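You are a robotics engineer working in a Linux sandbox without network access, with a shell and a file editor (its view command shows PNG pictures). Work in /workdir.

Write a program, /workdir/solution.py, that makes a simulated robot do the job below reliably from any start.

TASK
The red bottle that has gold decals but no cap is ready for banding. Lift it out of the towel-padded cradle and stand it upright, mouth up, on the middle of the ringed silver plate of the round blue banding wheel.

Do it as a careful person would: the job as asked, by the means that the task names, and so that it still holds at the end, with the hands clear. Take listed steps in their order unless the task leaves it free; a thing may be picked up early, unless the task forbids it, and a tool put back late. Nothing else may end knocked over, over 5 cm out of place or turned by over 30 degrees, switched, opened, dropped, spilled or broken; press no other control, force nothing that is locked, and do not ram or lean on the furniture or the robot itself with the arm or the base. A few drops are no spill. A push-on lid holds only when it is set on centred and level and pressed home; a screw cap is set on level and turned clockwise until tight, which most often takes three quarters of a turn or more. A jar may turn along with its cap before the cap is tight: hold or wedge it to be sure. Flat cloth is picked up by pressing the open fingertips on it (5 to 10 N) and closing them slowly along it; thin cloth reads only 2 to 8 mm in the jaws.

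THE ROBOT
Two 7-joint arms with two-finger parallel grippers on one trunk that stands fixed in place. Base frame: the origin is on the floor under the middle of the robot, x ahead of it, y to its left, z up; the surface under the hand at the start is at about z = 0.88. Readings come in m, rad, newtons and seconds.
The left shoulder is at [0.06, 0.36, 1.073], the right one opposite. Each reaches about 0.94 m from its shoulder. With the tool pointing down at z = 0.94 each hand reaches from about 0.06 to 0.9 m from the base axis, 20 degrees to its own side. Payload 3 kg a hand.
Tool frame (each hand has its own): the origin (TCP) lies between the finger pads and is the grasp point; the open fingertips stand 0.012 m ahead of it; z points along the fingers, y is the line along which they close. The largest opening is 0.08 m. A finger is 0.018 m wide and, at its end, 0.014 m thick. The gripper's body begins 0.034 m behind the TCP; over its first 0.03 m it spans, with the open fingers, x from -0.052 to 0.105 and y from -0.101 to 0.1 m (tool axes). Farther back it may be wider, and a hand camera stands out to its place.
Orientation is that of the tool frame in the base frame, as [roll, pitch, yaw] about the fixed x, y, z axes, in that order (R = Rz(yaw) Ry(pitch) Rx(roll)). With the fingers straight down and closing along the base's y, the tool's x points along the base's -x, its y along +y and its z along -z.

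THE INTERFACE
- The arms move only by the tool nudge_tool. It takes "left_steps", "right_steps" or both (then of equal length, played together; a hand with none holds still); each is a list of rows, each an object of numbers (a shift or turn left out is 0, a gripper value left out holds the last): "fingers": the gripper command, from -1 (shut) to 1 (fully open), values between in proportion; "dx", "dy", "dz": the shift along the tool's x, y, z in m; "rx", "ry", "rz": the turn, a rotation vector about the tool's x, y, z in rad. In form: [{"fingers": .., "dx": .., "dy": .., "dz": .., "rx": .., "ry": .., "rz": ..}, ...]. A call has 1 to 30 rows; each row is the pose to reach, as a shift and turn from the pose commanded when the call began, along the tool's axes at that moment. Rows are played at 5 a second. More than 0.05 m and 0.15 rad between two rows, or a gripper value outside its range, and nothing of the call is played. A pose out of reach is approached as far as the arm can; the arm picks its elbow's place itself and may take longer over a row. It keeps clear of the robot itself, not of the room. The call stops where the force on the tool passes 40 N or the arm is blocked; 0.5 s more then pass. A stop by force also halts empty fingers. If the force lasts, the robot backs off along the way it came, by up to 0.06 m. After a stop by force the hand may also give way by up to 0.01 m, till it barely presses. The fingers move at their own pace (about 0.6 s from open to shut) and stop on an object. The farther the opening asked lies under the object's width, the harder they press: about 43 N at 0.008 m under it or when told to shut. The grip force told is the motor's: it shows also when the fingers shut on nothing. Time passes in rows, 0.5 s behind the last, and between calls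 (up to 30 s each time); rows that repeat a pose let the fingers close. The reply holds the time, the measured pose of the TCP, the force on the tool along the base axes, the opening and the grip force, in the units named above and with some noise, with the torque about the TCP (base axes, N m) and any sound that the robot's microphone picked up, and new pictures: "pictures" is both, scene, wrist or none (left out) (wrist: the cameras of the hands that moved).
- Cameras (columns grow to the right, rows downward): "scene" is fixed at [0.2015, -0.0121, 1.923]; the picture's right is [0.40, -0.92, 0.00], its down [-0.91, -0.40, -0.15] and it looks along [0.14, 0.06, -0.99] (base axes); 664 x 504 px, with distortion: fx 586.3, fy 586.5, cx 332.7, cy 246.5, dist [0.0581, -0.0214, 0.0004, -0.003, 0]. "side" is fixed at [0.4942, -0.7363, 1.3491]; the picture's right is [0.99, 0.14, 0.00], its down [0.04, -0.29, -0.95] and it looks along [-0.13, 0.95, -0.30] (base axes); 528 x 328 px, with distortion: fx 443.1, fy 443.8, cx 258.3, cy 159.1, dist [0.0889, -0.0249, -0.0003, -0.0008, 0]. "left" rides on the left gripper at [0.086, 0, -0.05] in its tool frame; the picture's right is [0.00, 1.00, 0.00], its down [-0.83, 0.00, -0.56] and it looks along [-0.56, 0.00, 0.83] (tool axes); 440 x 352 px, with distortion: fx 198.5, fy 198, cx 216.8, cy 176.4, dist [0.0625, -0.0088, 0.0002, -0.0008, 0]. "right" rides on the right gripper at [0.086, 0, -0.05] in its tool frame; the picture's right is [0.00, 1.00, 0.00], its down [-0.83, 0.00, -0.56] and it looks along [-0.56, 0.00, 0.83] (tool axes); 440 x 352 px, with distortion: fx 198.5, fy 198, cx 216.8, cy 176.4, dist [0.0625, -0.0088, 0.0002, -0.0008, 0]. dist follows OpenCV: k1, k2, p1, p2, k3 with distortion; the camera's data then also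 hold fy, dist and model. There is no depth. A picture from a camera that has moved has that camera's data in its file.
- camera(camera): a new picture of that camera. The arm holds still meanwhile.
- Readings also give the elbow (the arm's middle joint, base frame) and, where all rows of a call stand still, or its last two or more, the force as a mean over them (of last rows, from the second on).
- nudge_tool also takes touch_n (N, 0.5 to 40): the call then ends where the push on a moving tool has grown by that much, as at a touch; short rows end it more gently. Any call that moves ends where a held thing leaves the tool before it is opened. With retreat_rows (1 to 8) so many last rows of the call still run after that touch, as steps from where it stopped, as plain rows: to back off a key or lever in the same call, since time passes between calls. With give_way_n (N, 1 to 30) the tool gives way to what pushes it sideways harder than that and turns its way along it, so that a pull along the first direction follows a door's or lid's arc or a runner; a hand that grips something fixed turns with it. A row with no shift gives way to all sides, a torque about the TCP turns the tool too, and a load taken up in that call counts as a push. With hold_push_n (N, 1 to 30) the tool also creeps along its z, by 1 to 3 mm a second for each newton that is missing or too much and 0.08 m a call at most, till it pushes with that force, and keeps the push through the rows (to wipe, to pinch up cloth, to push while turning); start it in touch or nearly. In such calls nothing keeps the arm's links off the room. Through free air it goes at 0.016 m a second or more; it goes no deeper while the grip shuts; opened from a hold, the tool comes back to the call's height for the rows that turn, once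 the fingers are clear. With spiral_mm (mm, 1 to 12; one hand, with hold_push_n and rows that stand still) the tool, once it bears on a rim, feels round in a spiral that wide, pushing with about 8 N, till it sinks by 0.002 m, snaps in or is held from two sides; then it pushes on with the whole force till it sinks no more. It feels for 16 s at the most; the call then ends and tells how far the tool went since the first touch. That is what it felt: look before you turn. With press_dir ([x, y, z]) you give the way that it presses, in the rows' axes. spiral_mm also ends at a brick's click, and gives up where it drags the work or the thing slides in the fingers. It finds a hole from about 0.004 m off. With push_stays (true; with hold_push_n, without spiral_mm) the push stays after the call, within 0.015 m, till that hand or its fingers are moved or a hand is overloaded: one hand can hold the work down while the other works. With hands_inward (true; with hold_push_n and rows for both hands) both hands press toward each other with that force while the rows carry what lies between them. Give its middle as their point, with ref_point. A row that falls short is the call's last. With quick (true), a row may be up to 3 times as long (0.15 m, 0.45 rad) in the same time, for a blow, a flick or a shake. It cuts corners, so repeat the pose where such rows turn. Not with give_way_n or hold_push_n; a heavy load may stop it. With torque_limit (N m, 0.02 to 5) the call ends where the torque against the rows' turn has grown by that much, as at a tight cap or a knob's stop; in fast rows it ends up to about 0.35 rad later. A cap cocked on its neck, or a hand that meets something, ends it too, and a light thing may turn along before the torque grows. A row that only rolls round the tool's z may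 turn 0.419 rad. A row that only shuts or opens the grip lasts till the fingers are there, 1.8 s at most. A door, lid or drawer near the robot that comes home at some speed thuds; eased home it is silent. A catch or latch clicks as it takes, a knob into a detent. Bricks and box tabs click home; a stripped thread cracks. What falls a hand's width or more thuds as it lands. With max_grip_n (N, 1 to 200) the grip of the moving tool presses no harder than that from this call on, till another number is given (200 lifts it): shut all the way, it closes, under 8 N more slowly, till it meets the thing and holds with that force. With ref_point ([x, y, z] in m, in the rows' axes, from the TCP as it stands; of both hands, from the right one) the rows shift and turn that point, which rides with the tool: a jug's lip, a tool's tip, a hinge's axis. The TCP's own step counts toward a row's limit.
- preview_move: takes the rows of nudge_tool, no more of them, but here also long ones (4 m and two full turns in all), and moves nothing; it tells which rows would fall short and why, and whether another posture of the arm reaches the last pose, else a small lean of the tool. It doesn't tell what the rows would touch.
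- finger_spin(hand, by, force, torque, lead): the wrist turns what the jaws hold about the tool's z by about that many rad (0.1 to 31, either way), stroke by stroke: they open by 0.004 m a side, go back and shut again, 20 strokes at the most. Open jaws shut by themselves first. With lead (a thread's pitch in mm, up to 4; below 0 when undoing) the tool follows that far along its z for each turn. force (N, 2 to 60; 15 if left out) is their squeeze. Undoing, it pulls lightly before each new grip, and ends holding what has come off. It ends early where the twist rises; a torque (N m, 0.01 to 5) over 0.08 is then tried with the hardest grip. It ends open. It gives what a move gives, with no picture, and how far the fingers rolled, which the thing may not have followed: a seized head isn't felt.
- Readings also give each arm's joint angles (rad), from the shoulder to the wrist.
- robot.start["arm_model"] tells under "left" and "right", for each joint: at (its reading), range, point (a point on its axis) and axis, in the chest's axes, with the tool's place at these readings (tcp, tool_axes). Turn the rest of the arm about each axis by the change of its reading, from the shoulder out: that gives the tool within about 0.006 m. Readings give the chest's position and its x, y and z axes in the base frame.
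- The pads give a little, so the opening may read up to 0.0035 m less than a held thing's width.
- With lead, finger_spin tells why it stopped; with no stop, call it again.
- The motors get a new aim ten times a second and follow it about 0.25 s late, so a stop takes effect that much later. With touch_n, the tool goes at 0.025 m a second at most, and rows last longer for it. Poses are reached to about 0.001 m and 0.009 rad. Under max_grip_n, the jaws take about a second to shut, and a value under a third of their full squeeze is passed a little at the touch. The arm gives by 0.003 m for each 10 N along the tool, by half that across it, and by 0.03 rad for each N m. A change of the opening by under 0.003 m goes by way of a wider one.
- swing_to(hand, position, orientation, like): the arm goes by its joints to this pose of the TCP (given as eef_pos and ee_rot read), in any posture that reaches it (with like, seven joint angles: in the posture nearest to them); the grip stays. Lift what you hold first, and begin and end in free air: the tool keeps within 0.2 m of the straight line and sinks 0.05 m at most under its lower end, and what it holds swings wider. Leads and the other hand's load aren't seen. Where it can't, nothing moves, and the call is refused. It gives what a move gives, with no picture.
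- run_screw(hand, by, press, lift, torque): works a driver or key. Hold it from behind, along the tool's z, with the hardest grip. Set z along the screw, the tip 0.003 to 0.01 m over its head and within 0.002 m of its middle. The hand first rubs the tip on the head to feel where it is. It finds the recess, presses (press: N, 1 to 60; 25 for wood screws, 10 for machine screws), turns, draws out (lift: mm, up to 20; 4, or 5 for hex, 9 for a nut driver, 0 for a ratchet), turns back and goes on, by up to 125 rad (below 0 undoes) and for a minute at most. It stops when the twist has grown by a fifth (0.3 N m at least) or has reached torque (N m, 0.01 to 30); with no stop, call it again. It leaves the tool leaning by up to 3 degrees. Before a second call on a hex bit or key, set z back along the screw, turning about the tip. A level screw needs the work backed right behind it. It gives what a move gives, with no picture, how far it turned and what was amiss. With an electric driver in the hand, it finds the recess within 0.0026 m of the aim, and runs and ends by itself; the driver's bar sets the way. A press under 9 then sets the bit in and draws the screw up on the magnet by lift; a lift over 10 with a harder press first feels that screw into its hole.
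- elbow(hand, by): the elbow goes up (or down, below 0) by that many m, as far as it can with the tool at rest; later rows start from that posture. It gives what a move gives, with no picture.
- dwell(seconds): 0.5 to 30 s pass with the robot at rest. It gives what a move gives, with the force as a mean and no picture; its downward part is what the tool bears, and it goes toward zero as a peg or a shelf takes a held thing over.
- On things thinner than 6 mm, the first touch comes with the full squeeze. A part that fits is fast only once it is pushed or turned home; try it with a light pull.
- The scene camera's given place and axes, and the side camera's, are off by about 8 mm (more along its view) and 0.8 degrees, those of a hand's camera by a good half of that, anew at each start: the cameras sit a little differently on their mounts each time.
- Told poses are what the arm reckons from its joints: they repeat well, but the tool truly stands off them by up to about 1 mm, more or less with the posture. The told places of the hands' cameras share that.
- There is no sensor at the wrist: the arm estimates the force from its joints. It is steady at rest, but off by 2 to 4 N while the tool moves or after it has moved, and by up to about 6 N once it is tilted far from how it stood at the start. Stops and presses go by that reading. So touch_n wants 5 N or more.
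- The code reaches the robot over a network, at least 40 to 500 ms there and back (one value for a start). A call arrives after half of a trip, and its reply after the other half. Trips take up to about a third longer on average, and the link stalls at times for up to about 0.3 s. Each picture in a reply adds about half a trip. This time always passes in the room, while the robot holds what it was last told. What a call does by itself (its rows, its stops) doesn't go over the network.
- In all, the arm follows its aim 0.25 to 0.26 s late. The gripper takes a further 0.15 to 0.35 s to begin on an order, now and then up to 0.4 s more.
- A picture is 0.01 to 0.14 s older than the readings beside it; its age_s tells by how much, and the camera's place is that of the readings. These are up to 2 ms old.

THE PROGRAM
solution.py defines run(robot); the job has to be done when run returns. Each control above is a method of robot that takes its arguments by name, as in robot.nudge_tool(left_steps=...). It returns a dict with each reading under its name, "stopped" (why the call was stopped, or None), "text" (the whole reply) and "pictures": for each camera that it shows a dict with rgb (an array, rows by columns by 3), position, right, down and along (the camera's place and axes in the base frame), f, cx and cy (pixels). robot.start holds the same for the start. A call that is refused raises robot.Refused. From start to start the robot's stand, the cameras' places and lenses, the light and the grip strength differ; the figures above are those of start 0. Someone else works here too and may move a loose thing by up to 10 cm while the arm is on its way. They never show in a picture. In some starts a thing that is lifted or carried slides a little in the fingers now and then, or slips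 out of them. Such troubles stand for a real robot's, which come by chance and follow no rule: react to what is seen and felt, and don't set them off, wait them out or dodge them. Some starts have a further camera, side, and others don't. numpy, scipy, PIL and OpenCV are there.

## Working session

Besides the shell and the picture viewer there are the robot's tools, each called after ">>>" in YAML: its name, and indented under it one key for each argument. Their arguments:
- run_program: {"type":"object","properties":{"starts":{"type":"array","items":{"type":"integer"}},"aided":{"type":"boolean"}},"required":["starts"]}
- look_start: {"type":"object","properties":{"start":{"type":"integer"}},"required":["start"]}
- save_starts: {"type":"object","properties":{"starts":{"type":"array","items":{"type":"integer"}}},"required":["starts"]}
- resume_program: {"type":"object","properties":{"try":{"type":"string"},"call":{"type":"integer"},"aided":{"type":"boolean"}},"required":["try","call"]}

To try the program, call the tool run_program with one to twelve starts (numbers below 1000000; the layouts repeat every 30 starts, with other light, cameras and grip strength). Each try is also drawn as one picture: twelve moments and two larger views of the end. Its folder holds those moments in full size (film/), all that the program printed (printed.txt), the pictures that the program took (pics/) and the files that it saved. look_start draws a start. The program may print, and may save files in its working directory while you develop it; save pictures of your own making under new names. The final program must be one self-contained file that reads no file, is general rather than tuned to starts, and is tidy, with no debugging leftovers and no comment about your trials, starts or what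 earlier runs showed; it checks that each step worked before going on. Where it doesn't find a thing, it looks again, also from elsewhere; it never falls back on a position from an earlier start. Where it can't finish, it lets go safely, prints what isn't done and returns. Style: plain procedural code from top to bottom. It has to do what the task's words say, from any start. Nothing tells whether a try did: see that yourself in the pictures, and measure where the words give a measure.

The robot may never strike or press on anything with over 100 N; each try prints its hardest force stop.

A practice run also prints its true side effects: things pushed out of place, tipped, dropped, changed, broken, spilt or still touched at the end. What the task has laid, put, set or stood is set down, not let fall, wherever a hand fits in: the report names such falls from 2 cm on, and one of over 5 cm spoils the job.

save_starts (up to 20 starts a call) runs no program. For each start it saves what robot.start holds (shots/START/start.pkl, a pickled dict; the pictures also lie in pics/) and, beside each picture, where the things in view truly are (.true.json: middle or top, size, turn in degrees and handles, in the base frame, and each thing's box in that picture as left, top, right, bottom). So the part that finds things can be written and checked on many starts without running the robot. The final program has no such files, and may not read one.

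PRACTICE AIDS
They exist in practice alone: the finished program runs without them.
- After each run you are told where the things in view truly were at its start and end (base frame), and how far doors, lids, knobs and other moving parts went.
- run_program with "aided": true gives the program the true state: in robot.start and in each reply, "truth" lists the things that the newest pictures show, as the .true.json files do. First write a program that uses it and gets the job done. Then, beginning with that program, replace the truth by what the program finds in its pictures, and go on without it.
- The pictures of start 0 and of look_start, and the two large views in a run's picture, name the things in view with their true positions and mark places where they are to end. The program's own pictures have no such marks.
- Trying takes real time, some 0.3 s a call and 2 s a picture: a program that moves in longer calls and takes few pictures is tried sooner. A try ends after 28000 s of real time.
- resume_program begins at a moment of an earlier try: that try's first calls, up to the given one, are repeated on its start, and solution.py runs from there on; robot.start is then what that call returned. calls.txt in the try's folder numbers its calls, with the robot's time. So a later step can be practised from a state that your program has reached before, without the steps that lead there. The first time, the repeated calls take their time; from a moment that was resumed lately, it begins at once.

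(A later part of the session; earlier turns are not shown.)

>>> run_program:
  starts: [10,11,12,13,14,15,16,17,18,19]
  aided: true

```text
start 10: the program ran to its end; ended at 75 s after 50 calls; force stops 0; side effects: work bottle is still touched; picture: runs/010_start10/film.png
truly, at the start (base frame, m): decorated bottle middle [0.426, -0.107, 0.97], turned -65.0 degrees; banding wheel top [0.5, 0.25, 0.943], turned -90.0 degrees; lid middle [0.525, 0.515, 1.09], turned -90.0 degrees; lid middle [0.635, 0.575, 1.083], turned -90.0 degrees; band decal middle [0.597, -0.06, 0.936], its own corners [[0.577, 0.028, 0.937], [0.581, -0.148, 0.937], [0.617, -0.147, 0.937], [0.613, 0.028, 0.937]], 100% lying open; drinking flask middle [0.525, 0.515, 0.989], turned -90.0 degrees; seal decal middle [0.652, -0.105, 0.936], its own corners [[0.64, -0.084, 0.937], [0.631, -0.117, 0.937], [0.664, -0.126, 0.936], [0.673, -0.093, 0.936]], 100% lying open; seal decal middle [0.598, -0.184, 0.936], its own corners [[0.575, -0.178, 0.937], [0.592, -0.207, 0.936], [0.621, -0.19, 0.937], [0.604, -0.161, 0.936]], 100% lying open; name decal middle [0.645, -0.01, 0.936], its own corners [[0.626, -0.054, 0.936], [0.658, -0.056, 0.937], [0.664, 0.034, 0.936], [0.632, 0.036, 0.936]], 100% lying open; seal decal middle [0.65, -0.16, 0.936], its own corners [[0.63, -0.146, 0.936], [0.636, -0.18, 0.936], [0.67, -0.174, 0.937], [0.664, -0.14, 0.936]], 100% lying open; lid middle [0.73, 0.59, 1.083], turned -50.0 degrees; white tray liner middle [0.678, -0.078, 0.937], its own corners [[0.534, 0.057, 0.945], [0.534, -0.213, 0.946], [0.823, -0.213, 0.936], [0.823, 0.057, 0.936]], 100% lying open; decal tray middle [0.691, -0.078, 0.938], turned -90.0 degrees; pink tub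 middle [0.64, -0.177, 0.906], turned -101.0 degrees; water bottle middle [0.635, 0.575, 0.984], turned -90.0 degrees; grey tub middle [0.676, -0.034, 0.906], turned -90.0 degrees
truly, at the end (base frame, m): decorated bottle middle [0.501, 0.25, 1.075], turned -13.0 degrees; banding wheel top [0.5, 0.25, 0.943], turned -88.0 degrees; banding wheel plate middle [0.5, 0.25, 0.938], turned to 1.6 degrees (shut 0.0, open 360.0); banding wheel middle [0.5, 0.25, 0.9], turned -90.0 degrees; large rubber squeegee middle [0.499, 0.099, 0.883], turned -76.0 degrees; bottle swab middle [0.506, 0.399, 0.886], turned 15.0 degrees; lid middle [0.525, 0.515, 1.09], turned -90.0 degrees; wipe sachet middle [0.569, 0.456, 0.882]; drinking flask middle [0.525, 0.515, 0.989], turned -90.0 degrees; lid middle [0.635, 0.575, 1.083], turned -90.0 degrees; lid middle [0.73, 0.59, 1.083], turned -50.0 degrees; name decal middle [0.645, -0.01, 0.936], its own corners [[0.626, -0.054, 0.936], [0.658, -0.056, 0.937], [0.664, 0.034, 0.936], [0.632, 0.036, 0.936]], 100% lying open; band decal middle [0.597, -0.06, 0.936], its own corners [[0.577, 0.028, 0.937], [0.581, -0.148, 0.937], [0.617, -0.147, 0.937], [0.613, 0.028, 0.937]], 100% lying open; soak tray middle [0.815, 0.235, 0.907], turned -88.0 degrees; grey tub middle [0.676, -0.034, 0.906], turned -90.0 degrees; water bottle middle [0.635, 0.575, 0.984], turned -90.0 degrees
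truly, parts that move: banding wheel plate turns from 0 (shut) to 360 (open) degrees: -0 at the start, -0.1 to 1.8 on the way, 1.6 at the end
Trouble: the banding wheel is nowhere to be seen

start 11: the program ran to its end; ended at 50 s after 40 calls; force stops 0; side effects: none; picture: runs/010_start11/film.png
truly, at the start (base frame, m): decorated bottle middle [0.476, -0.107, 0.97], turned -65.0 degrees; banding wheel top [0.55, 0.25, 0.943], turned -90.0 degrees; lid middle [0.575, 0.515, 1.09], turned -90.0 degrees; lid middle [0.685, 0.575, 1.083], turned -90.0 degrees; seal decal middle [0.648, -0.184, 0.936], its own corners [[0.625, -0.178, 0.937], [0.642, -0.207, 0.936], [0.671, -0.19, 0.937], [0.654, -0.161, 0.936]], 100% lying open; band decal middle [0.647, -0.06, 0.936], its own corners [[0.627, 0.028, 0.937], [0.631, -0.148, 0.937], [0.667, -0.147, 0.937], [0.663, 0.028, 0.937]], 100% lying open; seal decal middle [0.7, -0.16, 0.936], its own corners [[0.68, -0.146, 0.936], [0.686, -0.18, 0.936], [0.72, -0.174, 0.937], [0.714, -0.14, 0.936]], 100% lying open; drinking flask middle [0.575, 0.515, 0.989], turned -90.0 degrees; seal decal middle [0.702, -0.105, 0.936], its own corners [[0.69, -0.084, 0.937], [0.681, -0.117, 0.937], [0.714, -0.126, 0.936], [0.723, -0.093, 0.936]], 100% lying open; banding wheel plate middle [0.55, 0.25, 0.938], turned to -0.0 degrees (shut 0.0, open 360.0); white tray liner middle [0.728, -0.078, 0.937], its own corners [[0.584, 0.057, 0.945], [0.584, -0.213, 0.946], [0.873, -0.213, 0.936], [0.873, 0.057, 0.936]], 100% lying open; pink tub middle [0.69, -0.177, 0.906], turned -101.0 degrees; lid middle [0.78, 0.59, 1.083], turned -50.0 degrees; name decal middle [0.695, -0.01, 0.936], its own corners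 [[0.676, -0.054, 0.936], [0.708, -0.056, 0.937], [0.714, 0.034, 0.936], [0.682, 0.036, 0.936]], 100% lying open; decal tray middle [0.741, -0.078, 0.938], turned -90.0 degrees; seal decal middle [0.76, -0.189, 0.936], its own corners [[0.745, -0.17, 0.937], [0.741, -0.204, 0.936], [0.775, -0.208, 0.937], [0.779, -0.174, 0.937]], 100% lying open
truly, at the end (base frame, m): decorated bottle middle [0.549, 0.251, 1.045], turned -10.0 degrees; banding wheel top [0.55, 0.25, 0.943], turned -90.0 degrees; banding wheel plate middle [0.55, 0.25, 0.938], turned to -0.2 degrees (shut 0.0, open 360.0); banding wheel middle [0.55, 0.25, 0.9], turned -90.0 degrees; lid middle [0.575, 0.515, 1.09], turned -90.0 degrees; large rubber squeegee middle [0.549, 0.099, 0.883], turned -76.0 degrees; lid middle [0.685, 0.575, 1.083], turned -90.0 degrees; drinking flask middle [0.575, 0.515, 0.989], turned -90.0 degrees; bottle swab middle [0.556, 0.399, 0.886], turned 15.0 degrees; lid middle [0.78, 0.59, 1.083], turned -50.0 degrees; wipe sachet middle [0.619, 0.456, 0.882]; blue towel middle [0.405, -0.097, 0.914], its own corners [[0.453, -0.034, 0.905], [0.455, -0.162, 0.914], [0.452, -0.155, 0.923], [0.445, -0.025, 0.911]], 51% lying open; water bottle middle [0.685, 0.575, 0.984], turned -90.0 degrees; name decal middle [0.695, -0.01, 0.936], its own corners [[0.676, -0.054, 0.936], [0.708, -0.056, 0.937], [0.714, 0.034, 0.936], [0.682, 0.036, 0.936]], 100% lying open; band decal middle [0.647, -0.06, 0.936], its own corners [[0.627, 0.028, 0.937], [0.631, -0.148, 0.937], [0.667, -0.147, 0.937], [0.663, 0.028, 0.937]], 100% lying open; grey tub middle [0.726, -0.034, 0.906], turned -90.0 degrees
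truly, parts that move: banding wheel plate turns from 0 (shut) to 360 (open) degrees: -0 at the start, -0.2 to 0.1 on the way, -0.2 at the end
Done

start 12: the program ran to its end; ended at 48 s after 37 calls; force stops 0; side effects: none; picture: runs/010_start12/film.png
truly, at the start (base frame, m): decorated bottle middle [0.426, -0.107, 0.97], turned -65.0 degrees; banding wheel top [0.5, 0.25, 0.943], turned -90.0 degrees; lid middle [0.525, 0.515, 1.09], turned -90.0 degrees; banding wheel plate middle [0.5, 0.25, 0.938], turned to -0.0 degrees (shut 0.0, open 360.0); seal decal middle [0.65, -0.16, 0.936], its own corners [[0.63, -0.146, 0.936], [0.636, -0.18, 0.936], [0.67, -0.174, 0.937], [0.664, -0.14, 0.936]], 100% lying open; seal decal middle [0.598, -0.184, 0.936], its own corners [[0.575, -0.178, 0.937], [0.592, -0.207, 0.936], [0.621, -0.19, 0.937], [0.604, -0.161, 0.936]], 100% lying open; seal decal middle [0.71, -0.189, 0.936], its own corners [[0.695, -0.17, 0.937], [0.691, -0.204, 0.936], [0.725, -0.208, 0.937], [0.729, -0.174, 0.937]], 100% lying open; seal decal middle [0.652, -0.105, 0.936], its own corners [[0.64, -0.085, 0.937], [0.631, -0.118, 0.937], [0.664, -0.126, 0.936], [0.673, -0.093, 0.936]], 100% lying open; pink tub middle [0.64, -0.178, 0.906], turned -101.0 degrees; white tray liner middle [0.678, -0.078, 0.937], its own corners [[0.534, 0.057, 0.945], [0.534, -0.213, 0.946], [0.823, -0.213, 0.936], [0.823, 0.057, 0.936]], 100% lying open; seal decal middle [0.76, -0.188, 0.936], its own corners [[0.741, -0.174, 0.937], [0.746, -0.208, 0.936], [0.779, -0.202, 0.937], [0.774, -0.169, 0.936]], 100% lying open; decal tray middle [0.691, -0.078, 0.938], turned -90.0 degrees; band decal middle [0.597, -0.06, 0.936],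 its own corners [[0.577, 0.027, 0.937], [0.581, -0.149, 0.937], [0.617, -0.148, 0.937], [0.613, 0.028, 0.937]], 100% lying open; banding wheel middle [0.5, 0.25, 0.9], turned -90.0 degrees; drinking flask middle [0.525, 0.515, 0.989], turned -90.0 degrees; name decal sheet middle [0.752, -0.055, 0.937], its own corners [[0.681, 0.047, 0.937], [0.688, -0.162, 0.937], [0.823, -0.158, 0.937], [0.816, 0.052, 0.936]], 100% lying open
truly, at the end (base frame, m): decorated bottle middle [0.501, 0.25, 1.045], turned -12.0 degrees; banding wheel top [0.5, 0.25, 0.943], turned -89.0 degrees; banding wheel plate middle [0.5, 0.25, 0.938], turned to 0.8 degrees (shut 0.0, open 360.0); banding wheel middle [0.5, 0.25, 0.9], turned -90.0 degrees; lid middle [0.525, 0.515, 1.09], turned -90.0 degrees; large rubber squeegee middle [0.499, 0.099, 0.883], turned -76.0 degrees; lid middle [0.635, 0.575, 1.083], turned -90.0 degrees; bottle swab middle [0.506, 0.399, 0.886], turned 15.0 degrees; drinking flask middle [0.525, 0.515, 0.989], turned -90.0 degrees; wipe sachet middle [0.569, 0.456, 0.882]; lid middle [0.73, 0.59, 1.083], turned -50.0 degrees; blue towel middle [0.355, -0.097, 0.914], its own corners [[0.403, -0.034, 0.905], [0.405, -0.162, 0.914], [0.402, -0.155, 0.923], [0.395, -0.025, 0.911]], 51% lying open; name decal middle [0.645, -0.01, 0.936], its own corners [[0.626, -0.054, 0.936], [0.658, -0.056, 0.937], [0.664, 0.034, 0.936], [0.632, 0.036, 0.936]], 100% lying open; band decal middle [0.597, -0.06, 0.936], its own corners [[0.577, 0.027, 0.937], [0.581, -0.149, 0.937], [0.617, -0.148, 0.937], [0.613, 0.028, 0.937]], 100% lying open; water bottle middle [0.635, 0.575, 0.984], turned -90.0 degrees; grey tub middle [0.676, -0.034, 0.906], turned -90.0 degrees
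truly, parts that move: banding wheel plate turns from 0 (shut) to 360 (open) degrees: -0 at the start, -0 to 0.8 on the way, 0.8 at the end
Done

start 13: the program ran to its end; ended at 54 s after 38 calls; force stops 0; side effects: none; picture: runs/010_start13/film.png
truly, at the start (base frame, m): decorated bottle middle [0.476, -0.107, 0.97], turned -65.0 degrees; banding wheel top [0.55, 0.25, 0.943], turned -90.0 degrees; seal decal middle [0.648, -0.184, 0.936], its own corners [[0.625, -0.178, 0.937], [0.642, -0.207, 0.936], [0.671, -0.19, 0.937], [0.654, -0.161, 0.936]], 100% lying open; lid middle [0.575, 0.515, 1.09], turned -90.0 degrees; seal decal middle [0.7, -0.16, 0.936], its own corners [[0.68, -0.146, 0.936], [0.686, -0.18, 0.936], [0.72, -0.174, 0.937], [0.714, -0.14, 0.936]], 100% lying open; seal decal middle [0.76, -0.189, 0.936], its own corners [[0.745, -0.17, 0.937], [0.741, -0.204, 0.936], [0.775, -0.208, 0.937], [0.779, -0.174, 0.937]], 100% lying open; pink tub middle [0.69, -0.177, 0.906], turned -101.0 degrees; seal decal middle [0.702, -0.105, 0.936], its own corners [[0.69, -0.084, 0.937], [0.681, -0.117, 0.937], [0.714, -0.126, 0.936], [0.723, -0.093, 0.936]], 100% lying open; stripe decal sheet middle [0.675, -0.358, 0.922], its own corners [[0.589, -0.25, 0.922], [0.601, -0.475, 0.922], [0.761, -0.466, 0.922], [0.749, -0.242, 0.922]], 100% lying open; black tray middle [0.608, -0.356, 0.917], turned -90.0 degrees; band decal sheet middle [0.566, -0.339, 0.923], its own corners [[0.449, -0.233, 0.922], [0.433, -0.422, 0.923], [0.682, -0.444, 0.923], [0.698, -0.255, 0.923]], 100% lying open; seal decal middle [0.81, -0.188, 0.936], its own corners [[0.791, -0.174, 0.937], [0.796, -0.207, 0.936], [0.829, -0.202, 0.937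], [0.824, -0.169, 0.936]], 100% lying open; band decal sheet middle [0.566, -0.346, 0.922], its own corners [[0.444, -0.248, 0.922], [0.439, -0.438, 0.923], [0.688, -0.444, 0.923], [0.693, -0.254, 0.923]], 100% lying open; white tray liner middle [0.728, -0.078, 0.937], its own corners [[0.584, 0.057, 0.945], [0.584, -0.213, 0.946], [0.873, -0.213, 0.936], [0.873, 0.057, 0.936]], 100% lying open; band decal middle [0.647, -0.06, 0.936], its own corners [[0.627, 0.028, 0.937], [0.631, -0.148, 0.937], [0.667, -0.147, 0.937], [0.663, 0.028, 0.937]], 100% lying open; decal tray middle [0.741, -0.078, 0.938], turned -90.0 degrees
truly, at the end (base frame, m): decorated bottle middle [0.549, 0.25, 1.045], turned -10.0 degrees; banding wheel top [0.55, 0.25, 0.943], turned -88.0 degrees; banding wheel plate middle [0.55, 0.25, 0.938], turned to 1.7 degrees (shut 0.0, open 360.0); banding wheel middle [0.55, 0.25, 0.9], turned -90.0 degrees; lid middle [0.575, 0.515, 1.09], turned -90.0 degrees; large rubber squeegee middle [0.549, 0.099, 0.883], turned -76.0 degrees; lid middle [0.685, 0.575, 1.083], turned -90.0 degrees; drinking flask middle [0.575, 0.515, 0.989], turned -90.0 degrees; bottle swab middle [0.556, 0.399, 0.886], turned 15.0 degrees; wipe sachet middle [0.619, 0.456, 0.882]; blue towel middle [0.405, -0.097, 0.914], its own corners [[0.453, -0.034, 0.905], [0.455, -0.162, 0.914], [0.452, -0.155, 0.923], [0.445, -0.025, 0.911]], 51% lying open; lid middle [0.78, 0.59, 1.083], turned -50.0 degrees; name decal middle [0.695, -0.01, 0.936], its own corners [[0.676, -0.054, 0.936], [0.708, -0.056, 0.937], [0.714, 0.034, 0.936], [0.682, 0.036, 0.936]], 100% lying open; band decal middle [0.647, -0.06, 0.936], its own corners [[0.627, 0.028, 0.937], [0.631, -0.148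, 0.937], [0.667, -0.147, 0.937], [0.663, 0.028, 0.937]], 100% lying open; water bottle middle [0.685, 0.575, 0.984], turned -90.0 degrees; grey tub middle [0.726, -0.034, 0.906], turned -90.0 degrees
truly, parts that move: banding wheel plate turns from 0 (shut) to 360 (open) degrees: -0 at the start, -0 to 1.7 on the way, 1.7 at the end
Done

start 14: the program ran to its end; ended at 51 s after 38 calls; force stops 0; side effects: none; picture: runs/010_start14/film.png
truly, at the start (base frame, m): decorated bottle middle [0.426, -0.107, 0.97], turned -65.0 degrees; banding wheel top [0.5, 0.25, 0.943], turned -90.0 degrees; lid middle [0.525, 0.515, 1.09], turned -90.0 degrees; seal decal middle [0.65, -0.16, 0.936], its own corners [[0.63, -0.146, 0.936], [0.636, -0.18, 0.936], [0.67, -0.174, 0.937], [0.664, -0.14, 0.936]], 100% lying open; seal decal middle [0.598, -0.184, 0.936], its own corners [[0.575, -0.178, 0.937], [0.592, -0.207, 0.936], [0.621, -0.19, 0.937], [0.604, -0.161, 0.936]], 100% lying open; seal decal middle [0.652, -0.105, 0.936], its own corners [[0.64, -0.085, 0.937], [0.631, -0.118, 0.937], [0.664, -0.126, 0.936], [0.673, -0.093, 0.936]], 100% lying open; band decal middle [0.597, -0.06, 0.936], its own corners [[0.577, 0.027, 0.937], [0.581, -0.149, 0.937], [0.617, -0.148, 0.937], [0.613, 0.028, 0.937]], 100% lying open; white tray liner middle [0.678, -0.078, 0.937], its own corners [[0.534, 0.057, 0.945], [0.534, -0.213, 0.946], [0.823, -0.213, 0.936], [0.823, 0.057, 0.936]], 100% lying open; seal decal middle [0.71, -0.189, 0.936], its own corners [[0.695, -0.17, 0.937], [0.691, -0.204, 0.936], [0.725, -0.208, 0.937], [0.729, -0.174, 0.937]], 100% lying open; decal tray middle [0.691, -0.078, 0.938], turned -90.0 degrees; pink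 tub middle [0.64, -0.178, 0.906], turned -101.0 degrees; name decal middle [0.645, -0.01, 0.936], its own corners [[0.626, -0.054, 0.936], [0.658, -0.056, 0.937], [0.664, 0.034, 0.936], [0.632, 0.036, 0.936]], 100% lying open; lid middle [0.635, 0.575, 1.083], turned -90.0 degrees; seal decal middle [0.76, -0.188, 0.936], its own corners [[0.741, -0.174, 0.937], [0.746, -0.208, 0.936], [0.779, -0.202, 0.937], [0.774, -0.169, 0.936]], 100% lying open; name decal sheet middle [0.752, -0.055, 0.937], its own corners [[0.681, 0.047, 0.937], [0.688, -0.162, 0.937], [0.823, -0.158, 0.937], [0.816, 0.052, 0.936]], 100% lying open; drinking flask middle [0.525, 0.515, 0.989], turned -90.0 degrees
truly, at the end (base frame, m): decorated bottle middle [0.502, 0.25, 1.045], turned -11.0 degrees; banding wheel top [0.5, 0.25, 0.943], turned -90.0 degrees; banding wheel plate middle [0.5, 0.25, 0.938], turned to -0.2 degrees (shut 0.0, open 360.0); banding wheel middle [0.5, 0.25, 0.9], turned -90.0 degrees; lid middle [0.525, 0.515, 1.09], turned -90.0 degrees; large rubber squeegee middle [0.499, 0.099, 0.883], turned -76.0 degrees; lid middle [0.635, 0.575, 1.083], turned -90.0 degrees; bottle swab middle [0.506, 0.399, 0.886], turned 15.0 degrees; drinking flask middle [0.525, 0.515, 0.989], turned -90.0 degrees; wipe sachet middle [0.569, 0.456, 0.882]; lid middle [0.73, 0.59, 1.083], turned -50.0 degrees; blue towel middle [0.355, -0.097, 0.914], its own corners [[0.403, -0.034, 0.905], [0.405, -0.162, 0.914], [0.402, -0.155, 0.923], [0.395, -0.025, 0.911]], 51% lying open; name decal middle [0.645, -0.01, 0.936], its own corners [[0.626, -0.054, 0.936], [0.658, -0.056, 0.937], [0.664, 0.034, 0.936], [0.632, 0.036, 0.936]], 100% lying open; band decal middle [0.597, -0.06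, 0.936], its own corners [[0.577, 0.027, 0.937], [0.581, -0.149, 0.937], [0.617, -0.148, 0.937], [0.613, 0.028, 0.937]], 100% lying open; water bottle middle [0.635, 0.575, 0.984], turned -90.0 degrees; grey tub middle [0.676, -0.034, 0.906], turned -90.0 degrees
truly, parts that move: banding wheel plate turns from 0 (shut) to 360 (open) degrees: -0 at the start, -0.8 to -0 on the way, -0.2 at the end
Done

start 15: the program ran to its end; ended at 62 s after 40 calls; force stops 0; side effects: none; picture: runs/010_start15/film.png
truly, at the start (base frame, m): decorated bottle middle [0.476, -0.107, 0.97], turned -65.0 degrees; banding wheel top [0.55, 0.25, 0.943], turned -90.0 degrees; seal decal middle [0.648, -0.184, 0.936], its own corners [[0.625, -0.178, 0.937], [0.642, -0.207, 0.936], [0.671, -0.19, 0.937], [0.654, -0.161, 0.936]], 100% lying open; seal decal middle [0.7, -0.16, 0.936], its own corners [[0.68, -0.146, 0.936], [0.686, -0.18, 0.936], [0.72, -0.174, 0.937], [0.714, -0.14, 0.936]], 100% lying open; band decal middle [0.647, -0.06, 0.936], its own corners [[0.627, 0.028, 0.937], [0.631, -0.148, 0.937], [0.667, -0.147, 0.937], [0.663, 0.028, 0.937]], 100% lying open; seal decal middle [0.702, -0.105, 0.936], its own corners [[0.69, -0.084, 0.937], [0.681, -0.117, 0.937], [0.714, -0.126, 0.936], [0.723, -0.093, 0.936]], 100% lying open; pink tub middle [0.69, -0.177, 0.906], turned -101.0 degrees; white tray liner middle [0.728, -0.078, 0.937], its own corners [[0.584, 0.057, 0.945], [0.584, -0.213, 0.946], [0.873, -0.213, 0.936], [0.873, 0.057, 0.936]], 100% lying open; seal decal middle [0.76, -0.189, 0.936], its own corners [[0.745, -0.17, 0.937], [0.741, -0.204, 0.936], [0.775, -0.208, 0.937], [0.779, -0.174, 0.937]], 100% lying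 open; decal tray middle [0.741, -0.078, 0.938], turned -90.0 degrees; name decal middle [0.695, -0.01, 0.936], its own corners [[0.676, -0.054, 0.936], [0.708, -0.056, 0.937], [0.714, 0.034, 0.936], [0.682, 0.036, 0.936]], 100% lying open; lid middle [0.575, 0.515, 1.09], turned -90.0 degrees; grey tub middle [0.726, -0.034, 0.906], turned -90.0 degrees; band decal sheet middle [0.566, -0.339, 0.923], its own corners [[0.449, -0.233, 0.922], [0.433, -0.422, 0.923], [0.682, -0.444, 0.923], [0.698, -0.255, 0.923]], 100% lying open; seal decal middle [0.81, -0.188, 0.936], its own corners [[0.791, -0.174, 0.937], [0.796, -0.207, 0.936], [0.829, -0.202, 0.937], [0.824, -0.169, 0.936]], 100% lying open; band decal sheet middle [0.566, -0.346, 0.922], its own corners [[0.444, -0.248, 0.922], [0.439, -0.438, 0.923], [0.688, -0.444, 0.923], [0.693, -0.254, 0.923]], 100% lying open
truly, at the end (base frame, m): decorated bottle middle [0.546, 0.247, 1.045], turned -10.0 degrees; banding wheel top [0.55, 0.25, 0.943], turned -89.0 degrees; banding wheel plate middle [0.55, 0.25, 0.938], turned to 0.9 degrees (shut 0.0, open 360.0); banding wheel middle [0.55, 0.25, 0.9], turned -90.0 degrees; lid middle [0.575, 0.515, 1.09], turned -90.0 degrees; large rubber squeegee middle [0.549, 0.099, 0.883], turned -76.0 degrees; lid middle [0.685, 0.575, 1.083], turned -90.0 degrees; drinking flask middle [0.575, 0.515, 0.989], turned -90.0 degrees; bottle swab middle [0.556, 0.399, 0.886], turned 15.0 degrees; blue towel middle [0.405, -0.097, 0.914], its own corners [[0.453, -0.034, 0.905], [0.455, -0.162, 0.914], [0.452, -0.155, 0.923], [0.445, -0.025, 0.911]], 51% lying open; wipe sachet middle [0.619, 0.456, 0.882]; lid middle [0.78, 0.59, 1.083], turned -50.0 degrees; name decal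 middle [0.695, -0.01, 0.936], its own corners [[0.676, -0.054, 0.936], [0.708, -0.056, 0.937], [0.714, 0.034, 0.936], [0.682, 0.036, 0.936]], 100% lying open; band decal middle [0.647, -0.06, 0.936], its own corners [[0.627, 0.028, 0.937], [0.631, -0.148, 0.937], [0.667, -0.147, 0.937], [0.663, 0.028, 0.937]], 100% lying open; water bottle middle [0.685, 0.575, 0.984], turned -90.0 degrees; grey tub middle [0.726, -0.034, 0.906], turned -90.0 degrees
truly, parts that move: banding wheel plate turns from 0 (shut) to 360 (open) degrees: -0 at the start, -0 to 0.9 on the way, 0.9 at the end
Done

start 16: the program ran to its end; ended at 50 s after 34 calls; force stops 1, the hardest at 44 N; side effects: work bottle is still touched; picture: runs/010_start16/film.png
truly, at the start (base frame, m): decorated bottle middle [0.426, -0.107, 0.97], turned -65.0 degrees; banding wheel top [0.5, 0.25, 0.943], turned -90.0 degrees; seal decal middle [0.598, -0.184, 0.936], its own corners [[0.575, -0.178, 0.937], [0.592, -0.207, 0.936], [0.621, -0.19, 0.937], [0.604, -0.161, 0.936]], 100% lying open; band decal middle [0.597, -0.06, 0.936], its own corners [[0.577, 0.027, 0.937], [0.581, -0.149, 0.937], [0.617, -0.148, 0.937], [0.613, 0.028, 0.937]], 100% lying open; seal decal middle [0.65, -0.16, 0.936], its own corners [[0.63, -0.146, 0.936], [0.636, -0.18, 0.936], [0.67, -0.174, 0.937], [0.664, -0.14, 0.936]], 100% lying open; seal decal middle [0.652, -0.105, 0.936], its own corners [[0.64, -0.085, 0.937], [0.631, -0.118, 0.937], [0.664, -0.126, 0.936], [0.673, -0.093, 0.936]], 100% lying open; lid middle [0.525, 0.515, 1.09], turned -90.0 degrees; pink tub middle [0.64, -0.178, 0.906], turned -101.0 degrees; band decal sheet middle [0.515, -0.339, 0.923], its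 own corners [[0.399, -0.233, 0.922], [0.383, -0.422, 0.923], [0.632, -0.444, 0.923], [0.648, -0.255, 0.923]], 100% lying open; white tray liner middle [0.678, -0.078, 0.937], its own corners [[0.534, 0.057, 0.945], [0.534, -0.213, 0.946], [0.823, -0.213, 0.936], [0.823, 0.057, 0.936]], 100% lying open; band decal sheet middle [0.516, -0.346, 0.922], its own corners [[0.394, -0.248, 0.922], [0.388, -0.438, 0.923], [0.638, -0.444, 0.923], [0.643, -0.255, 0.923]], 100% lying open; blue towel middle [0.355, -0.097, 0.914], its own corners [[0.403, -0.034, 0.905], [0.405, -0.162, 0.914], [0.402, -0.155, 0.923], [0.395, -0.025, 0.911]], 51% lying open; banding wheel plate middle [0.5, 0.25, 0.938], turned to -0.0 degrees (shut 0.0, open 360.0); seal decal middle [0.71, -0.189, 0.936], its own corners [[0.695, -0.17, 0.937], [0.691, -0.204, 0.936], [0.725, -0.208, 0.937], [0.729, -0.174, 0.937]], 100% lying open; decal tray middle [0.691, -0.078, 0.938], turned -90.0 degrees; name decal middle [0.645, -0.01, 0.936], its own corners [[0.626, -0.054, 0.936], [0.658, -0.056, 0.937], [0.664, 0.034, 0.936], [0.632, 0.036, 0.936]], 100% lying open
truly, at the end (base frame, m): decorated bottle middle [0.5, 0.222, 1.048], turned -12.0 degrees; banding wheel top [0.5, 0.25, 0.943], turned -90.0 degrees; banding wheel plate middle [0.5, 0.25, 0.938], turned to 0.5 degrees (shut 0.0, open 360.0); banding wheel middle [0.5, 0.25, 0.9], turned -90.0 degrees; large rubber squeegee middle [0.499, 0.099, 0.883], turned -76.0 degrees; lid middle [0.525, 0.515, 1.09], turned -90.0 degrees; bottle swab middle [0.506, 0.399, 0.886], turned 15.0 degrees; drinking flask middle [0.525, 0.515, 0.989], turned -90.0 degrees; wipe sachet middle [0.569, 0.456, 0.882]; name decal middle [0.645, -0.01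, 0.936], its own corners [[0.626, -0.054, 0.936], [0.658, -0.056, 0.937], [0.664, 0.034, 0.936], [0.632, 0.036, 0.936]], 100% lying open; band decal middle [0.597, -0.06, 0.936], its own corners [[0.577, 0.027, 0.937], [0.581, -0.149, 0.937], [0.617, -0.148, 0.937], [0.613, 0.028, 0.937]], 100% lying open; grey tub middle [0.676, -0.034, 0.906], turned -90.0 degrees; soak tray middle [0.815, 0.235, 0.907], turned -88.0 degrees; white tray liner middle [0.678, -0.078, 0.937], its own corners [[0.534, 0.057, 0.945], [0.534, -0.213, 0.946], [0.823, -0.213, 0.936], [0.823, 0.057, 0.936]], 100% lying open; blue towel middle [0.355, -0.097, 0.914], its own corners [[0.403, -0.034, 0.905], [0.405, -0.162, 0.914], [0.402, -0.155, 0.923], [0.395, -0.025, 0.911]], 51% lying open; decal tray middle [0.691, -0.078, 0.938], turned -90.0 degrees
truly, parts that move: banding wheel plate turns from 0 (shut) to 360 (open) degrees: -0 at the start, -0 to 1.3 on the way, 0.5 at the end
Trouble: the right hand was stopped in row 2 (right hand): the force on the tool passed its limit at 44 N (the readings are from after the stop); the commanded pose is now the measured one

start 17: the program ran to its end; ended at 58 s after 41 calls; force stops 0; side effects: none; picture: runs/010_start17/film.png
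truly, at the start (base frame, m): decorated bottle middle [0.476, -0.107, 0.97], turned -65.0 degrees; banding wheel top [0.55, 0.25, 0.943], turned -90.0 degrees; seal decal middle [0.648, -0.184, 0.936], its own corners [[0.625, -0.178, 0.937], [0.642, -0.207, 0.936], [0.671, -0.19, 0.937], [0.654, -0.161, 0.936]], 100% lying open; seal decal middle [0.7, -0.16, 0.936], its own corners [[0.68, -0.146, 0.936], [0.686, -0.18, 0.936], [0.72, -0.174, 0.937], [0.714, -0.14, 0.936]], 100% lying open; pink tub middle [0.69, -0.178, 0.906], turned -101.0 degrees; lid middle [0.575, 0.515, 1.09], turned -90.0 degrees; seal decal middle [0.702, -0.105, 0.936], its own corners [[0.69, -0.085, 0.937], [0.681, -0.118, 0.937], [0.714, -0.126, 0.936], [0.723, -0.093, 0.936]], 100% lying open; band decal middle [0.647, -0.06, 0.936], its own corners [[0.627, 0.027, 0.937], [0.631, -0.149, 0.937], [0.667, -0.148, 0.937], [0.663, 0.028, 0.937]], 100% lying open; seal decal middle [0.76, -0.189, 0.936], its own corners [[0.745, -0.17, 0.937], [0.741, -0.204, 0.936], [0.775, -0.208, 0.937], [0.779, -0.174, 0.937]], 100% lying open; band decal sheet middle [0.565, -0.339, 0.923], its own corners [[0.449, -0.233, 0.922], [0.433, -0.422, 0.923], [0.682, -0.444, 0.923], [0.698, -0.255, 0.923]], 100% lying open; band decal sheet middle [0.566, -0.346, 0.922], its own corners [[0.444, -0.248, 0.922], [0.438, -0.438, 0.923], [0.688, -0.444, 0.923], [0.693, -0.255, 0.923]], 100% lying open; black tray middle [0.608, -0.356, 0.917], turned -90.0 degrees; white tray liner middle [0.728, -0.078, 0.937], its own corners [[0.584, 0.057, 0.945], [0.584, -0.213, 0.946], [0.873, -0.213, 0.936], [0.873, 0.057, 0.936]], 100% lying open; stripe decal sheet middle [0.675, -0.358, 0.922], its own corners [[0.589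, -0.25, 0.922], [0.601, -0.475, 0.922], [0.761, -0.466, 0.922], [0.749, -0.242, 0.922]], 100% lying open; decal tray middle [0.741, -0.078, 0.938], turned -90.0 degrees; seal decal middle [0.81, -0.188, 0.936], its own corners [[0.791, -0.174, 0.937], [0.796, -0.208, 0.936], [0.829, -0.202, 0.937], [0.824, -0.169, 0.936]], 100% lying open
truly, at the end (base frame, m): decorated bottle middle [0.551, 0.25, 1.045], turned -10.0 degrees; banding wheel top [0.55, 0.25, 0.943], turned -90.0 degrees; banding wheel plate middle [0.55, 0.25, 0.938], turned to -0.3 degrees (shut 0.0, open 360.0); banding wheel middle [0.55, 0.25, 0.9], turned -90.0 degrees; lid middle [0.575, 0.515, 1.09], turned -90.0 degrees; large rubber squeegee middle [0.549, 0.099, 0.883], turned -76.0 degrees; lid middle [0.685, 0.575, 1.083], turned -90.0 degrees; drinking flask middle [0.575, 0.515, 0.989], turned -90.0 degrees; bottle swab middle [0.556, 0.399, 0.886], turned 15.0 degrees; wipe sachet middle [0.619, 0.456, 0.882]; lid middle [0.78, 0.59, 1.083], turned -50.0 degrees; blue towel middle [0.405, -0.097, 0.914], its own corners [[0.453, -0.034, 0.905], [0.455, -0.162, 0.914], [0.452, -0.155, 0.923], [0.445, -0.025, 0.911]], 51% lying open; name decal middle [0.695, -0.01, 0.936], its own corners [[0.676, -0.054, 0.936], [0.708, -0.056, 0.937], [0.714, 0.034, 0.936], [0.682, 0.036, 0.936]], 100% lying open; band decal middle [0.647, -0.06, 0.936], its own corners [[0.627, 0.027, 0.937], [0.631, -0.149, 0.937], [0.667, -0.148, 0.937], [0.663, 0.028, 0.937]], 100% lying open; water bottle middle [0.685, 0.575, 0.984], turned -90.0 degrees; grey tub middle [0.726, -0.034, 0.906], turned -90.0 degrees
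truly, parts that move: banding wheel plate turns from 0 (shut) to 360 (open) degrees: -0 at the start, -0.3 to 0.2 on the way, -0.3 at the end
Done

start 18: the program ran to its end; ended at 54 s after 39 calls; force stops 0; side effects: none; picture: runs/010_start18/film.png
truly, at the start (base frame, m): decorated bottle middle [0.426, -0.107, 0.97], turned -65.0 degrees; banding wheel top [0.5, 0.25, 0.943], turned -90.0 degrees; lid middle [0.525, 0.515, 1.09], turned -90.0 degrees; banding wheel plate middle [0.5, 0.25, 0.938], turned to -0.0 degrees (shut 0.0, open 360.0); lid middle [0.635, 0.575, 1.083], turned -90.0 degrees; drinking flask middle [0.525, 0.515, 0.989], turned -90.0 degrees; seal decal middle [0.598, -0.184, 0.936], its own corners [[0.575, -0.178, 0.937], [0.592, -0.207, 0.936], [0.621, -0.19, 0.937], [0.604, -0.161, 0.936]], 100% lying open; banding wheel middle [0.5, 0.25, 0.9], turned -90.0 degrees; band decal middle [0.597, -0.06, 0.936], its own corners [[0.577, 0.028, 0.937], [0.581, -0.148, 0.937], [0.617, -0.147, 0.937], [0.613, 0.028, 0.937]], 100% lying open; bottle swab middle [0.506, 0.399, 0.886], turned 15.0 degrees; blue towel middle [0.355, -0.097, 0.914], its own corners [[0.403, -0.033, 0.905], [0.405, -0.162, 0.914], [0.402, -0.154, 0.923], [0.395, -0.025, 0.911]], 51% lying open; lid middle [0.73, 0.59, 1.083], turned -50.0 degrees; seal decal middle [0.65, -0.16, 0.936], its own corners [[0.63, -0.146, 0.936], [0.636, -0.18, 0.936], [0.67, -0.174, 0.937], [0.664, -0.14, 0.936]], 100% lying open; seal decal middle [0.652, -0.105, 0.936], its own corners [[0.64, -0.084, 0.937], [0.631, -0.117, 0.937], [0.664, -0.126, 0.936], [0.673, -0.093, 0.936]], 100% lying open; wipe sachet middle [0.569, 0.456, 0.882]; water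 bottle middle [0.635, 0.575, 0.984], turned -90.0 degrees
truly, at the end (base frame, m): decorated bottle middle [0.501, 0.252, 1.045], turned -12.0 degrees; banding wheel top [0.5, 0.25, 0.943], turned -89.0 degrees; banding wheel plate middle [0.5, 0.25, 0.938], turned to 1.2 degrees (shut 0.0, open 360.0); banding wheel middle [0.5, 0.25, 0.9], turned -90.0 degrees; lid middle [0.525, 0.515, 1.09], turned -90.0 degrees; large rubber squeegee middle [0.499, 0.099, 0.883], turned -76.0 degrees; lid middle [0.635, 0.575, 1.083], turned -90.0 degrees; bottle swab middle [0.506, 0.399, 0.886], turned 15.0 degrees; drinking flask middle [0.525, 0.515, 0.989], turned -90.0 degrees; lid middle [0.73, 0.59, 1.083], turned -50.0 degrees; wipe sachet middle [0.569, 0.456, 0.882]; blue towel middle [0.355, -0.097, 0.914], its own corners [[0.403, -0.034, 0.905], [0.405, -0.162, 0.914], [0.402, -0.155, 0.923], [0.395, -0.025, 0.911]], 51% lying open; name decal middle [0.645, -0.01, 0.936], its own corners [[0.626, -0.054, 0.936], [0.658, -0.056, 0.937], [0.664, 0.034, 0.936], [0.632, 0.036, 0.936]], 100% lying open; water bottle middle [0.635, 0.575, 0.984], turned -90.0 degrees; band decal middle [0.597, -0.06, 0.936], its own corners [[0.577, 0.028, 0.937], [0.581, -0.148, 0.937], [0.617, -0.147, 0.937], [0.613, 0.028, 0.937]], 100% lying open; grey tub middle [0.676, -0.034, 0.906], turned -90.0 degrees
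truly, parts that move: banding wheel plate turns from 0 (shut) to 360 (open) degrees: -0 at the start, -0.5 to 1.2 on the way, 1.2 at the end
Done

start 19: the program ran to its end; ended at 53 s after 40 calls; force stops 0; side effects: none; picture: runs/010_start19/film.png
truly, at the start (base frame, m): decorated bottle middle [0.476, -0.107, 0.97], turned -65.0 degrees; banding wheel top [0.55, 0.25, 0.943], turned -90.0 degrees; seal decal middle [0.648, -0.184, 0.936], its own corners [[0.625, -0.178, 0.937], [0.642, -0.207, 0.936], [0.671, -0.19, 0.937], [0.654, -0.161, 0.936]], 100% lying open; seal decal middle [0.7, -0.16, 0.936], its own corners [[0.68, -0.146, 0.936], [0.686, -0.18, 0.936], [0.72, -0.174, 0.937], [0.714, -0.14, 0.936]], 100% lying open; seal decal middle [0.702, -0.105, 0.936], its own corners [[0.69, -0.085, 0.937], [0.681, -0.118, 0.937], [0.714, -0.126, 0.936], [0.723, -0.093, 0.936]], 100% lying open; band decal middle [0.647, -0.06, 0.936], its own corners [[0.627, 0.027, 0.937], [0.631, -0.149, 0.937], [0.667, -0.148, 0.937], [0.663, 0.028, 0.937]], 100% lying open; white tray liner middle [0.728, -0.078, 0.937], its own corners [[0.584, 0.057, 0.945], [0.584, -0.213, 0.946], [0.873, -0.213, 0.936], [0.873, 0.057, 0.936]], 100% lying open; decal tray middle [0.741, -0.078, 0.938], turned -90.0 degrees; seal decal middle [0.76, -0.189, 0.936], its own corners [[0.745, -0.17, 0.937], [0.741, -0.204, 0.936], [0.775, -0.208, 0.937], [0.779, -0.174, 0.937]], 100% lying open; pink tub middle [0.69, -0.178, 0.906], turned -101.0 degrees; name decal middle [0.695, -0.01, 0.936], its own corners [[0.676, -0.054, 0.936], [0.708, -0.056, 0.937], [0.714, 0.034, 0.936], [0.682, 0.036, 0.936]], 100% lying open; grey tub middle [0.726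, -0.034, 0.906], turned -90.0 degrees; seal decal middle [0.81, -0.188, 0.936], its own corners [[0.791, -0.174, 0.937], [0.796, -0.208, 0.936], [0.829, -0.202, 0.937], [0.824, -0.169, 0.936]], 100% lying open; name decal sheet middle [0.802, -0.055, 0.937], its own corners [[0.731, 0.047, 0.937], [0.738, -0.162, 0.937], [0.873, -0.158, 0.937], [0.866, 0.052, 0.936]], 100% lying open; lid middle [0.575, 0.515, 1.09], turned -90.0 degrees; banding wheel plate middle [0.55, 0.25, 0.938], turned to -0.0 degrees (shut 0.0, open 360.0)
truly, at the end (base frame, m): decorated bottle middle [0.55, 0.252, 1.045], turned -13.0 degrees; banding wheel top [0.55, 0.25, 0.943], turned -90.0 degrees; banding wheel plate middle [0.55, 0.25, 0.938], turned to -0.3 degrees (shut 0.0, open 360.0); banding wheel middle [0.55, 0.25, 0.9], turned -90.0 degrees; lid middle [0.575, 0.515, 1.09], turned -90.0 degrees; large rubber squeegee middle [0.549, 0.099, 0.883], turned -76.0 degrees; lid middle [0.685, 0.575, 1.083], turned -90.0 degrees; drinking flask middle [0.575, 0.515, 0.989], turned -90.0 degrees; bottle swab middle [0.556, 0.399, 0.886], turned 15.0 degrees; wipe sachet middle [0.619, 0.456, 0.882]; lid middle [0.78, 0.59, 1.083], turned -50.0 degrees; blue towel middle [0.405, -0.097, 0.914], its own corners [[0.453, -0.034, 0.905], [0.455, -0.162, 0.914], [0.452, -0.155, 0.923], [0.445, -0.025, 0.911]], 51% lying open; name decal middle [0.695, -0.01, 0.936], its own corners [[0.676, -0.054, 0.936], [0.708, -0.056, 0.937], [0.714, 0.034, 0.936], [0.682, 0.036, 0.936]], 100% lying open; water bottle middle [0.685, 0.575, 0.984], turned -90.0 degrees; band decal middle [0.647, -0.06, 0.936], its own corners [[0.627, 0.027, 0.937], [0.631, -0.149, 0.937], [0.667, -0.148, 0.937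], [0.663, 0.028, 0.937]], 100% lying open; grey tub middle [0.726, -0.034, 0.906], turned -90.0 degrees
truly, parts that move: banding wheel plate turns from 0 (shut) to 360 (open) degrees: -0 at the start, -0.3 to 0.3 on the way, -0.3 at the end
Done
```

```bash
cd /workdir && short(){ sed -e 's/ W\[[^]]*\]//' -e 's/ r \[[^]]*\]//' -e 's/axis=\[[^]]*1\.    \] //' $1; }; short runs/010_start10/log.txt | sed -n '/## grasp/,/^43/p' | cut -c1-190; echo; short runs/010_start16/log.txt | sed -n '/^2[0-9] .*w 0.076/,$p' | cut -c1-200
```

```text
## grasp
15 25.7 nudge r 2 p [0.3878, -0.1072, 1.0205] F [3.9, 1.6, 2.5] w 0.0799 0.1  B[0.426, -0.107, 0.97] t73 
16 26.7 nudge r 1 p [0.3893, -0.1073, 1.0205] F [3.3, 1.7, 2.1] w 0.0799 0.1  B[0.426, -0.107, 0.97] t73 
17 27.8 nudge r 1 p [0.3887, -0.107, 1.0212] F [3.9, 1.6, 1.7] w 0.0799 0.1  B[0.426, -0.107, 0.97] t73 
18 camera right  B[0.426, -0.107, 0.97] t73
    fit_outline -> {middle=[ 0.4148 -0.1078  0.9664] axis=[ 0.9562 -0.021   0.292 ] matched=0.75}
19 30.9 nudge r 9 p [0.4002, -0.1072, 0.9825] F [1.4, 2.2, 2.3] w 0.0799 0.0  B[0.426, -0.107, 0.97] t73 
20 34.0 nudge r 14 p [0.4043, -0.1068, 0.9673] F [0.8, 0.8, 4.0] w 0.0799 0.1  B[0.426, -0.107, 0.97] t73 stopped in row 11 (right hand): the force on the tool changed by as much as was aske
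21 35.0 nudge r 1 p [0.4042, -0.107, 0.9693] F [1.8, 0.3, 2.2] w 0.0799 0.2  B[0.426, -0.107, 0.97] t73 
22 37.1 nudge r 1 p [0.404, -0.1068, 0.9689] F [1.3, 0.0, 1.5] w 0.0762 43.6  B[0.425, -0.107, 0.97] t73 
## lift_and_right
23 39.7 nudge r 9 p [0.4031, -0.1074, 1.059] F [1.5, -0.2, -3.3] w 0.0759 42.4  B[0.43, -0.107, 1.06] t74 
24 43.9 nudge r 17 p [0.4173, -0.0585, 1.0788] F [4.8, -0.2, 1.0] w 0.0749 38.4  B[0.422, -0.058, 1.109] t0 
## set_down
## follow_plate
25 camera left  B[0.422, -0.058, 1.11] t1
    spot_plate -> {middle=[0.4986 0.25   0.9406] matched=0.5222 rings=0.6086}
    follow_plate -> {middle=[0.4997 0.25   0.9407] matched=0.4556}
26 preview_move {'stopped': None, 'text': 'every row is in reach', 'every row is in reach': ''}
27 48.8 nudge r 16 p [0.4962, 0.2477, 1.0511] F [3.9, -0.8, 3.2] w 0.0749 38.5  B[0.5, 0.25, 1.082] t0 
28 camera left  B[0.5, 0.25, 1.082] t0
    fit_outline -> {middle=[0.4939 0.2506 0.9407] axis=[-0.  0.  1.] matched=0.5389}
## see_in_hand
    fit_outline -> {middle=[0.4996 0.2492 1.0809] axis=[0.0203 0.0042 0.9998] matched=0.6889}
    held {middle=[ 0.0298 -0.0003  0.0037] axis=[0.9998 0.0028 0.0204]} foot [0.4978 0.2489 0.9909]
29 51.0 nudge r 4 p [0.497, 0.2491, 1.0165] F [4.1, -0.6, 3.1] w 0.0749 37.6  B[0.501, 0.251, 1.047] t1 
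30 52.0 nudge r 1 p [0.4974, 0.2489, 1.0156] F [4.2, -1.0, 3.7] w 0.0749 38.6  B[0.5, 0.251, 1.046] t1 
31 camera left  B[0.501, 0.251, 1.046] t1
## see_in_hand
    fit_outline -> {middle=[0.4991 0.2503 1.0448] matched=0.6778}
    held {middle=[ 0.0292 -0.0005  0.0028] axis=[0.9998 0.0052 0.017 ]} foot [0.4998 0.2503 0.9548]
32 54.2 nudge r 14 p [0.4976, 0.249, 1.0152] F [3.6, 0.2, 3.9] w 0.0749 38.9  B[0.501, 0.251, 1.046] t0 stopped in row 4 (right hand): the force on the tool changed by as much as was asked; 
33 camera left  B[0.501, 0.251, 1.046] t0
## see_in_hand
    fit_outline -> {middle=[0.4995 0.2506 1.0442] axis=[0.0165 0.005  0.9999] matched=0.6722}
    held {middle=[ 0.0289 -0.0007  0.0031] axis=[0.9991 0.0074 0.0411]} foot [0.498  0.2502 0.9542]
    fit_outline -> {middle=[0.4957 0.2504 0.9407] matched=0.4611}
34 56.4 nudge r 4 p [0.4969, 0.248, 1.0449] F [5.1, -0.4, 0.5] w 0.0749 38.8  B[0.501, 0.25, 1.076] t1 
## follow_plate
35 camera left  B[0.5, 0.25, 1.075] t1
    spot_plate -> {middle=[0.4951 0.2506 0.9407] axis=[-0.  0.  1.] matched=0.5 rings=0.2945}
36 camera scene  B[0.5, 0.25, 1.075] t1
    spot_plate -> {middle=[0.3384 0.123  0.94  ] axis=[-0.  0.  1.] matched=0.1833 rings=0.4069}
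37 camera left  B[0.5, 0.25, 1.075] t1
    spot_plate -> {middle=[0.4953 0.2501 0.94  ] axis=[-0.  0.  1.] matched=0.4944 rings=0.2954}
38 61.8 nudge l 14 p [0.5003, 0.4997, 1.2603]  B[0.5, 0.25, 1.075] t1 
39 camera scene  B[0.5, 0.25, 1.075] t1
    spot_plate -> {middle=[0.3375 0.1229 0.94  ] axis=[-0.  0.  1.] matched=0.2222 rings=0.4185}
40 camera left  B[0.5, 0.25, 1.075] t1
    spot_plate -> {middle=[0.4979 0.2379 0.94  ] axis=[-0.  0.  1.] matched=0.3889 rings=0.3162}
41 65.5 nudge l 9 p [0.4979, 0.2002, 1.259]  B[0.5, 0.251, 1.075] t1 
42 camera scene  B[0.5, 0.25, 1.075] t1
    spot_plate -> {middle=[ 0.4693 -0.1561  0.94  ] axis=[ 0. -0.  1.] matched=0.2778 rings=0.2875}
43 camera left  B[0.5, 0.25, 1.075] t1

20 30.2 nudge r 1 p [0.4038, -0.1066, 0.969] F [0.6, 1.3, -1.2] w 0.0764 31.1  B[0.426, -0.107, 0.97] t73 
## lift_and_right
21 32.7 nudge r 9 p [0.4039, -0.1068, 1.0593] F [0.5, -0.2, -5.2] w 0.0762 30.6  B[0.426, -0.108, 1.06] t73 
22 37.0 nudge r 17 p [0.417, -0.0587, 1.0792] F [-0.6, 0.0, -4.6] w 0.0764 30.5  B[0.423, -0.059, 1.1] t0 
## set_down
## follow_plate
23 camera left  B[0.423, -0.059, 1.1] t0
    spot_plate -> {middle=[0.5008 0.2238 0.9068] matched=0.65 rings=0.6326}
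24 38.5 nudge l 1 p [0.5012, 0.3803, 1.2121]  B[0.423, -0.059, 1.1] t0 
25 camera left  B[0.423, -0.059, 1.1] t0
    spot_plate -> {middle=[0.4998 0.2211 0.9068] matched=0.7333 rings=0.651}
    follow_plate -> {middle=[0.4998 0.2211 0.9068] matched=0.7333 rings=0.651}
26 preview_move {'stopped': None, 'text': 'every row is in reach', 'every row is in reach': ''}
27 42.9 nudge r 15 p [0.4974, 0.2205, 1.0246] F [0.3, -1.0, 10.2] w 0.0764 30.5  B[0.503, 0.222, 1.045] t0 
28 camera left  B[0.503, 0.222, 1.045] t0
    fit_outline -> {middle=[0.4999 0.2203 0.9068] matched=0.3278}
## see_in_hand
    fit_outline -> {middle=[0.5031 0.2228 1.0306] matched=0.6389}
    held {middle=[ 0.0059 -0.0002  0.0063] axis=[0.9999 0.0007 0.0117]} foot [0.5033 0.2228 0.9406]
29 44.4 nudge r 2 p [0.4957, 0.2207, 1.0198] F [4.0, 2.8, 32.7] w 0.0759 29.8  B[0.501, 0.222, 1.045] t0 
30 45.7 nudge r 2 p [0.4955, 0.2212, 1.0119] F [-1.3, 0.2, -6.1] w 0.0746 25.8  B[0.501, 0.222, 1.046] t0 stopped in row 2 (right hand): the force on the tool passed its limit at 44 N (the readings ar
31 48.4 dwell r 0 p [0.495, 0.2212, 1.0132] F [-0.4, 2.3, -5.0] w 0.0746 25.8  B[0.5, 0.222, 1.048] t0 
32 camera scene  B[0.5, 0.222, 1.048] t0
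33 camera left  B[0.5, 0.222, 1.048] t0
34 camera right  B[0.5, 0.222, 1.048] t0
```

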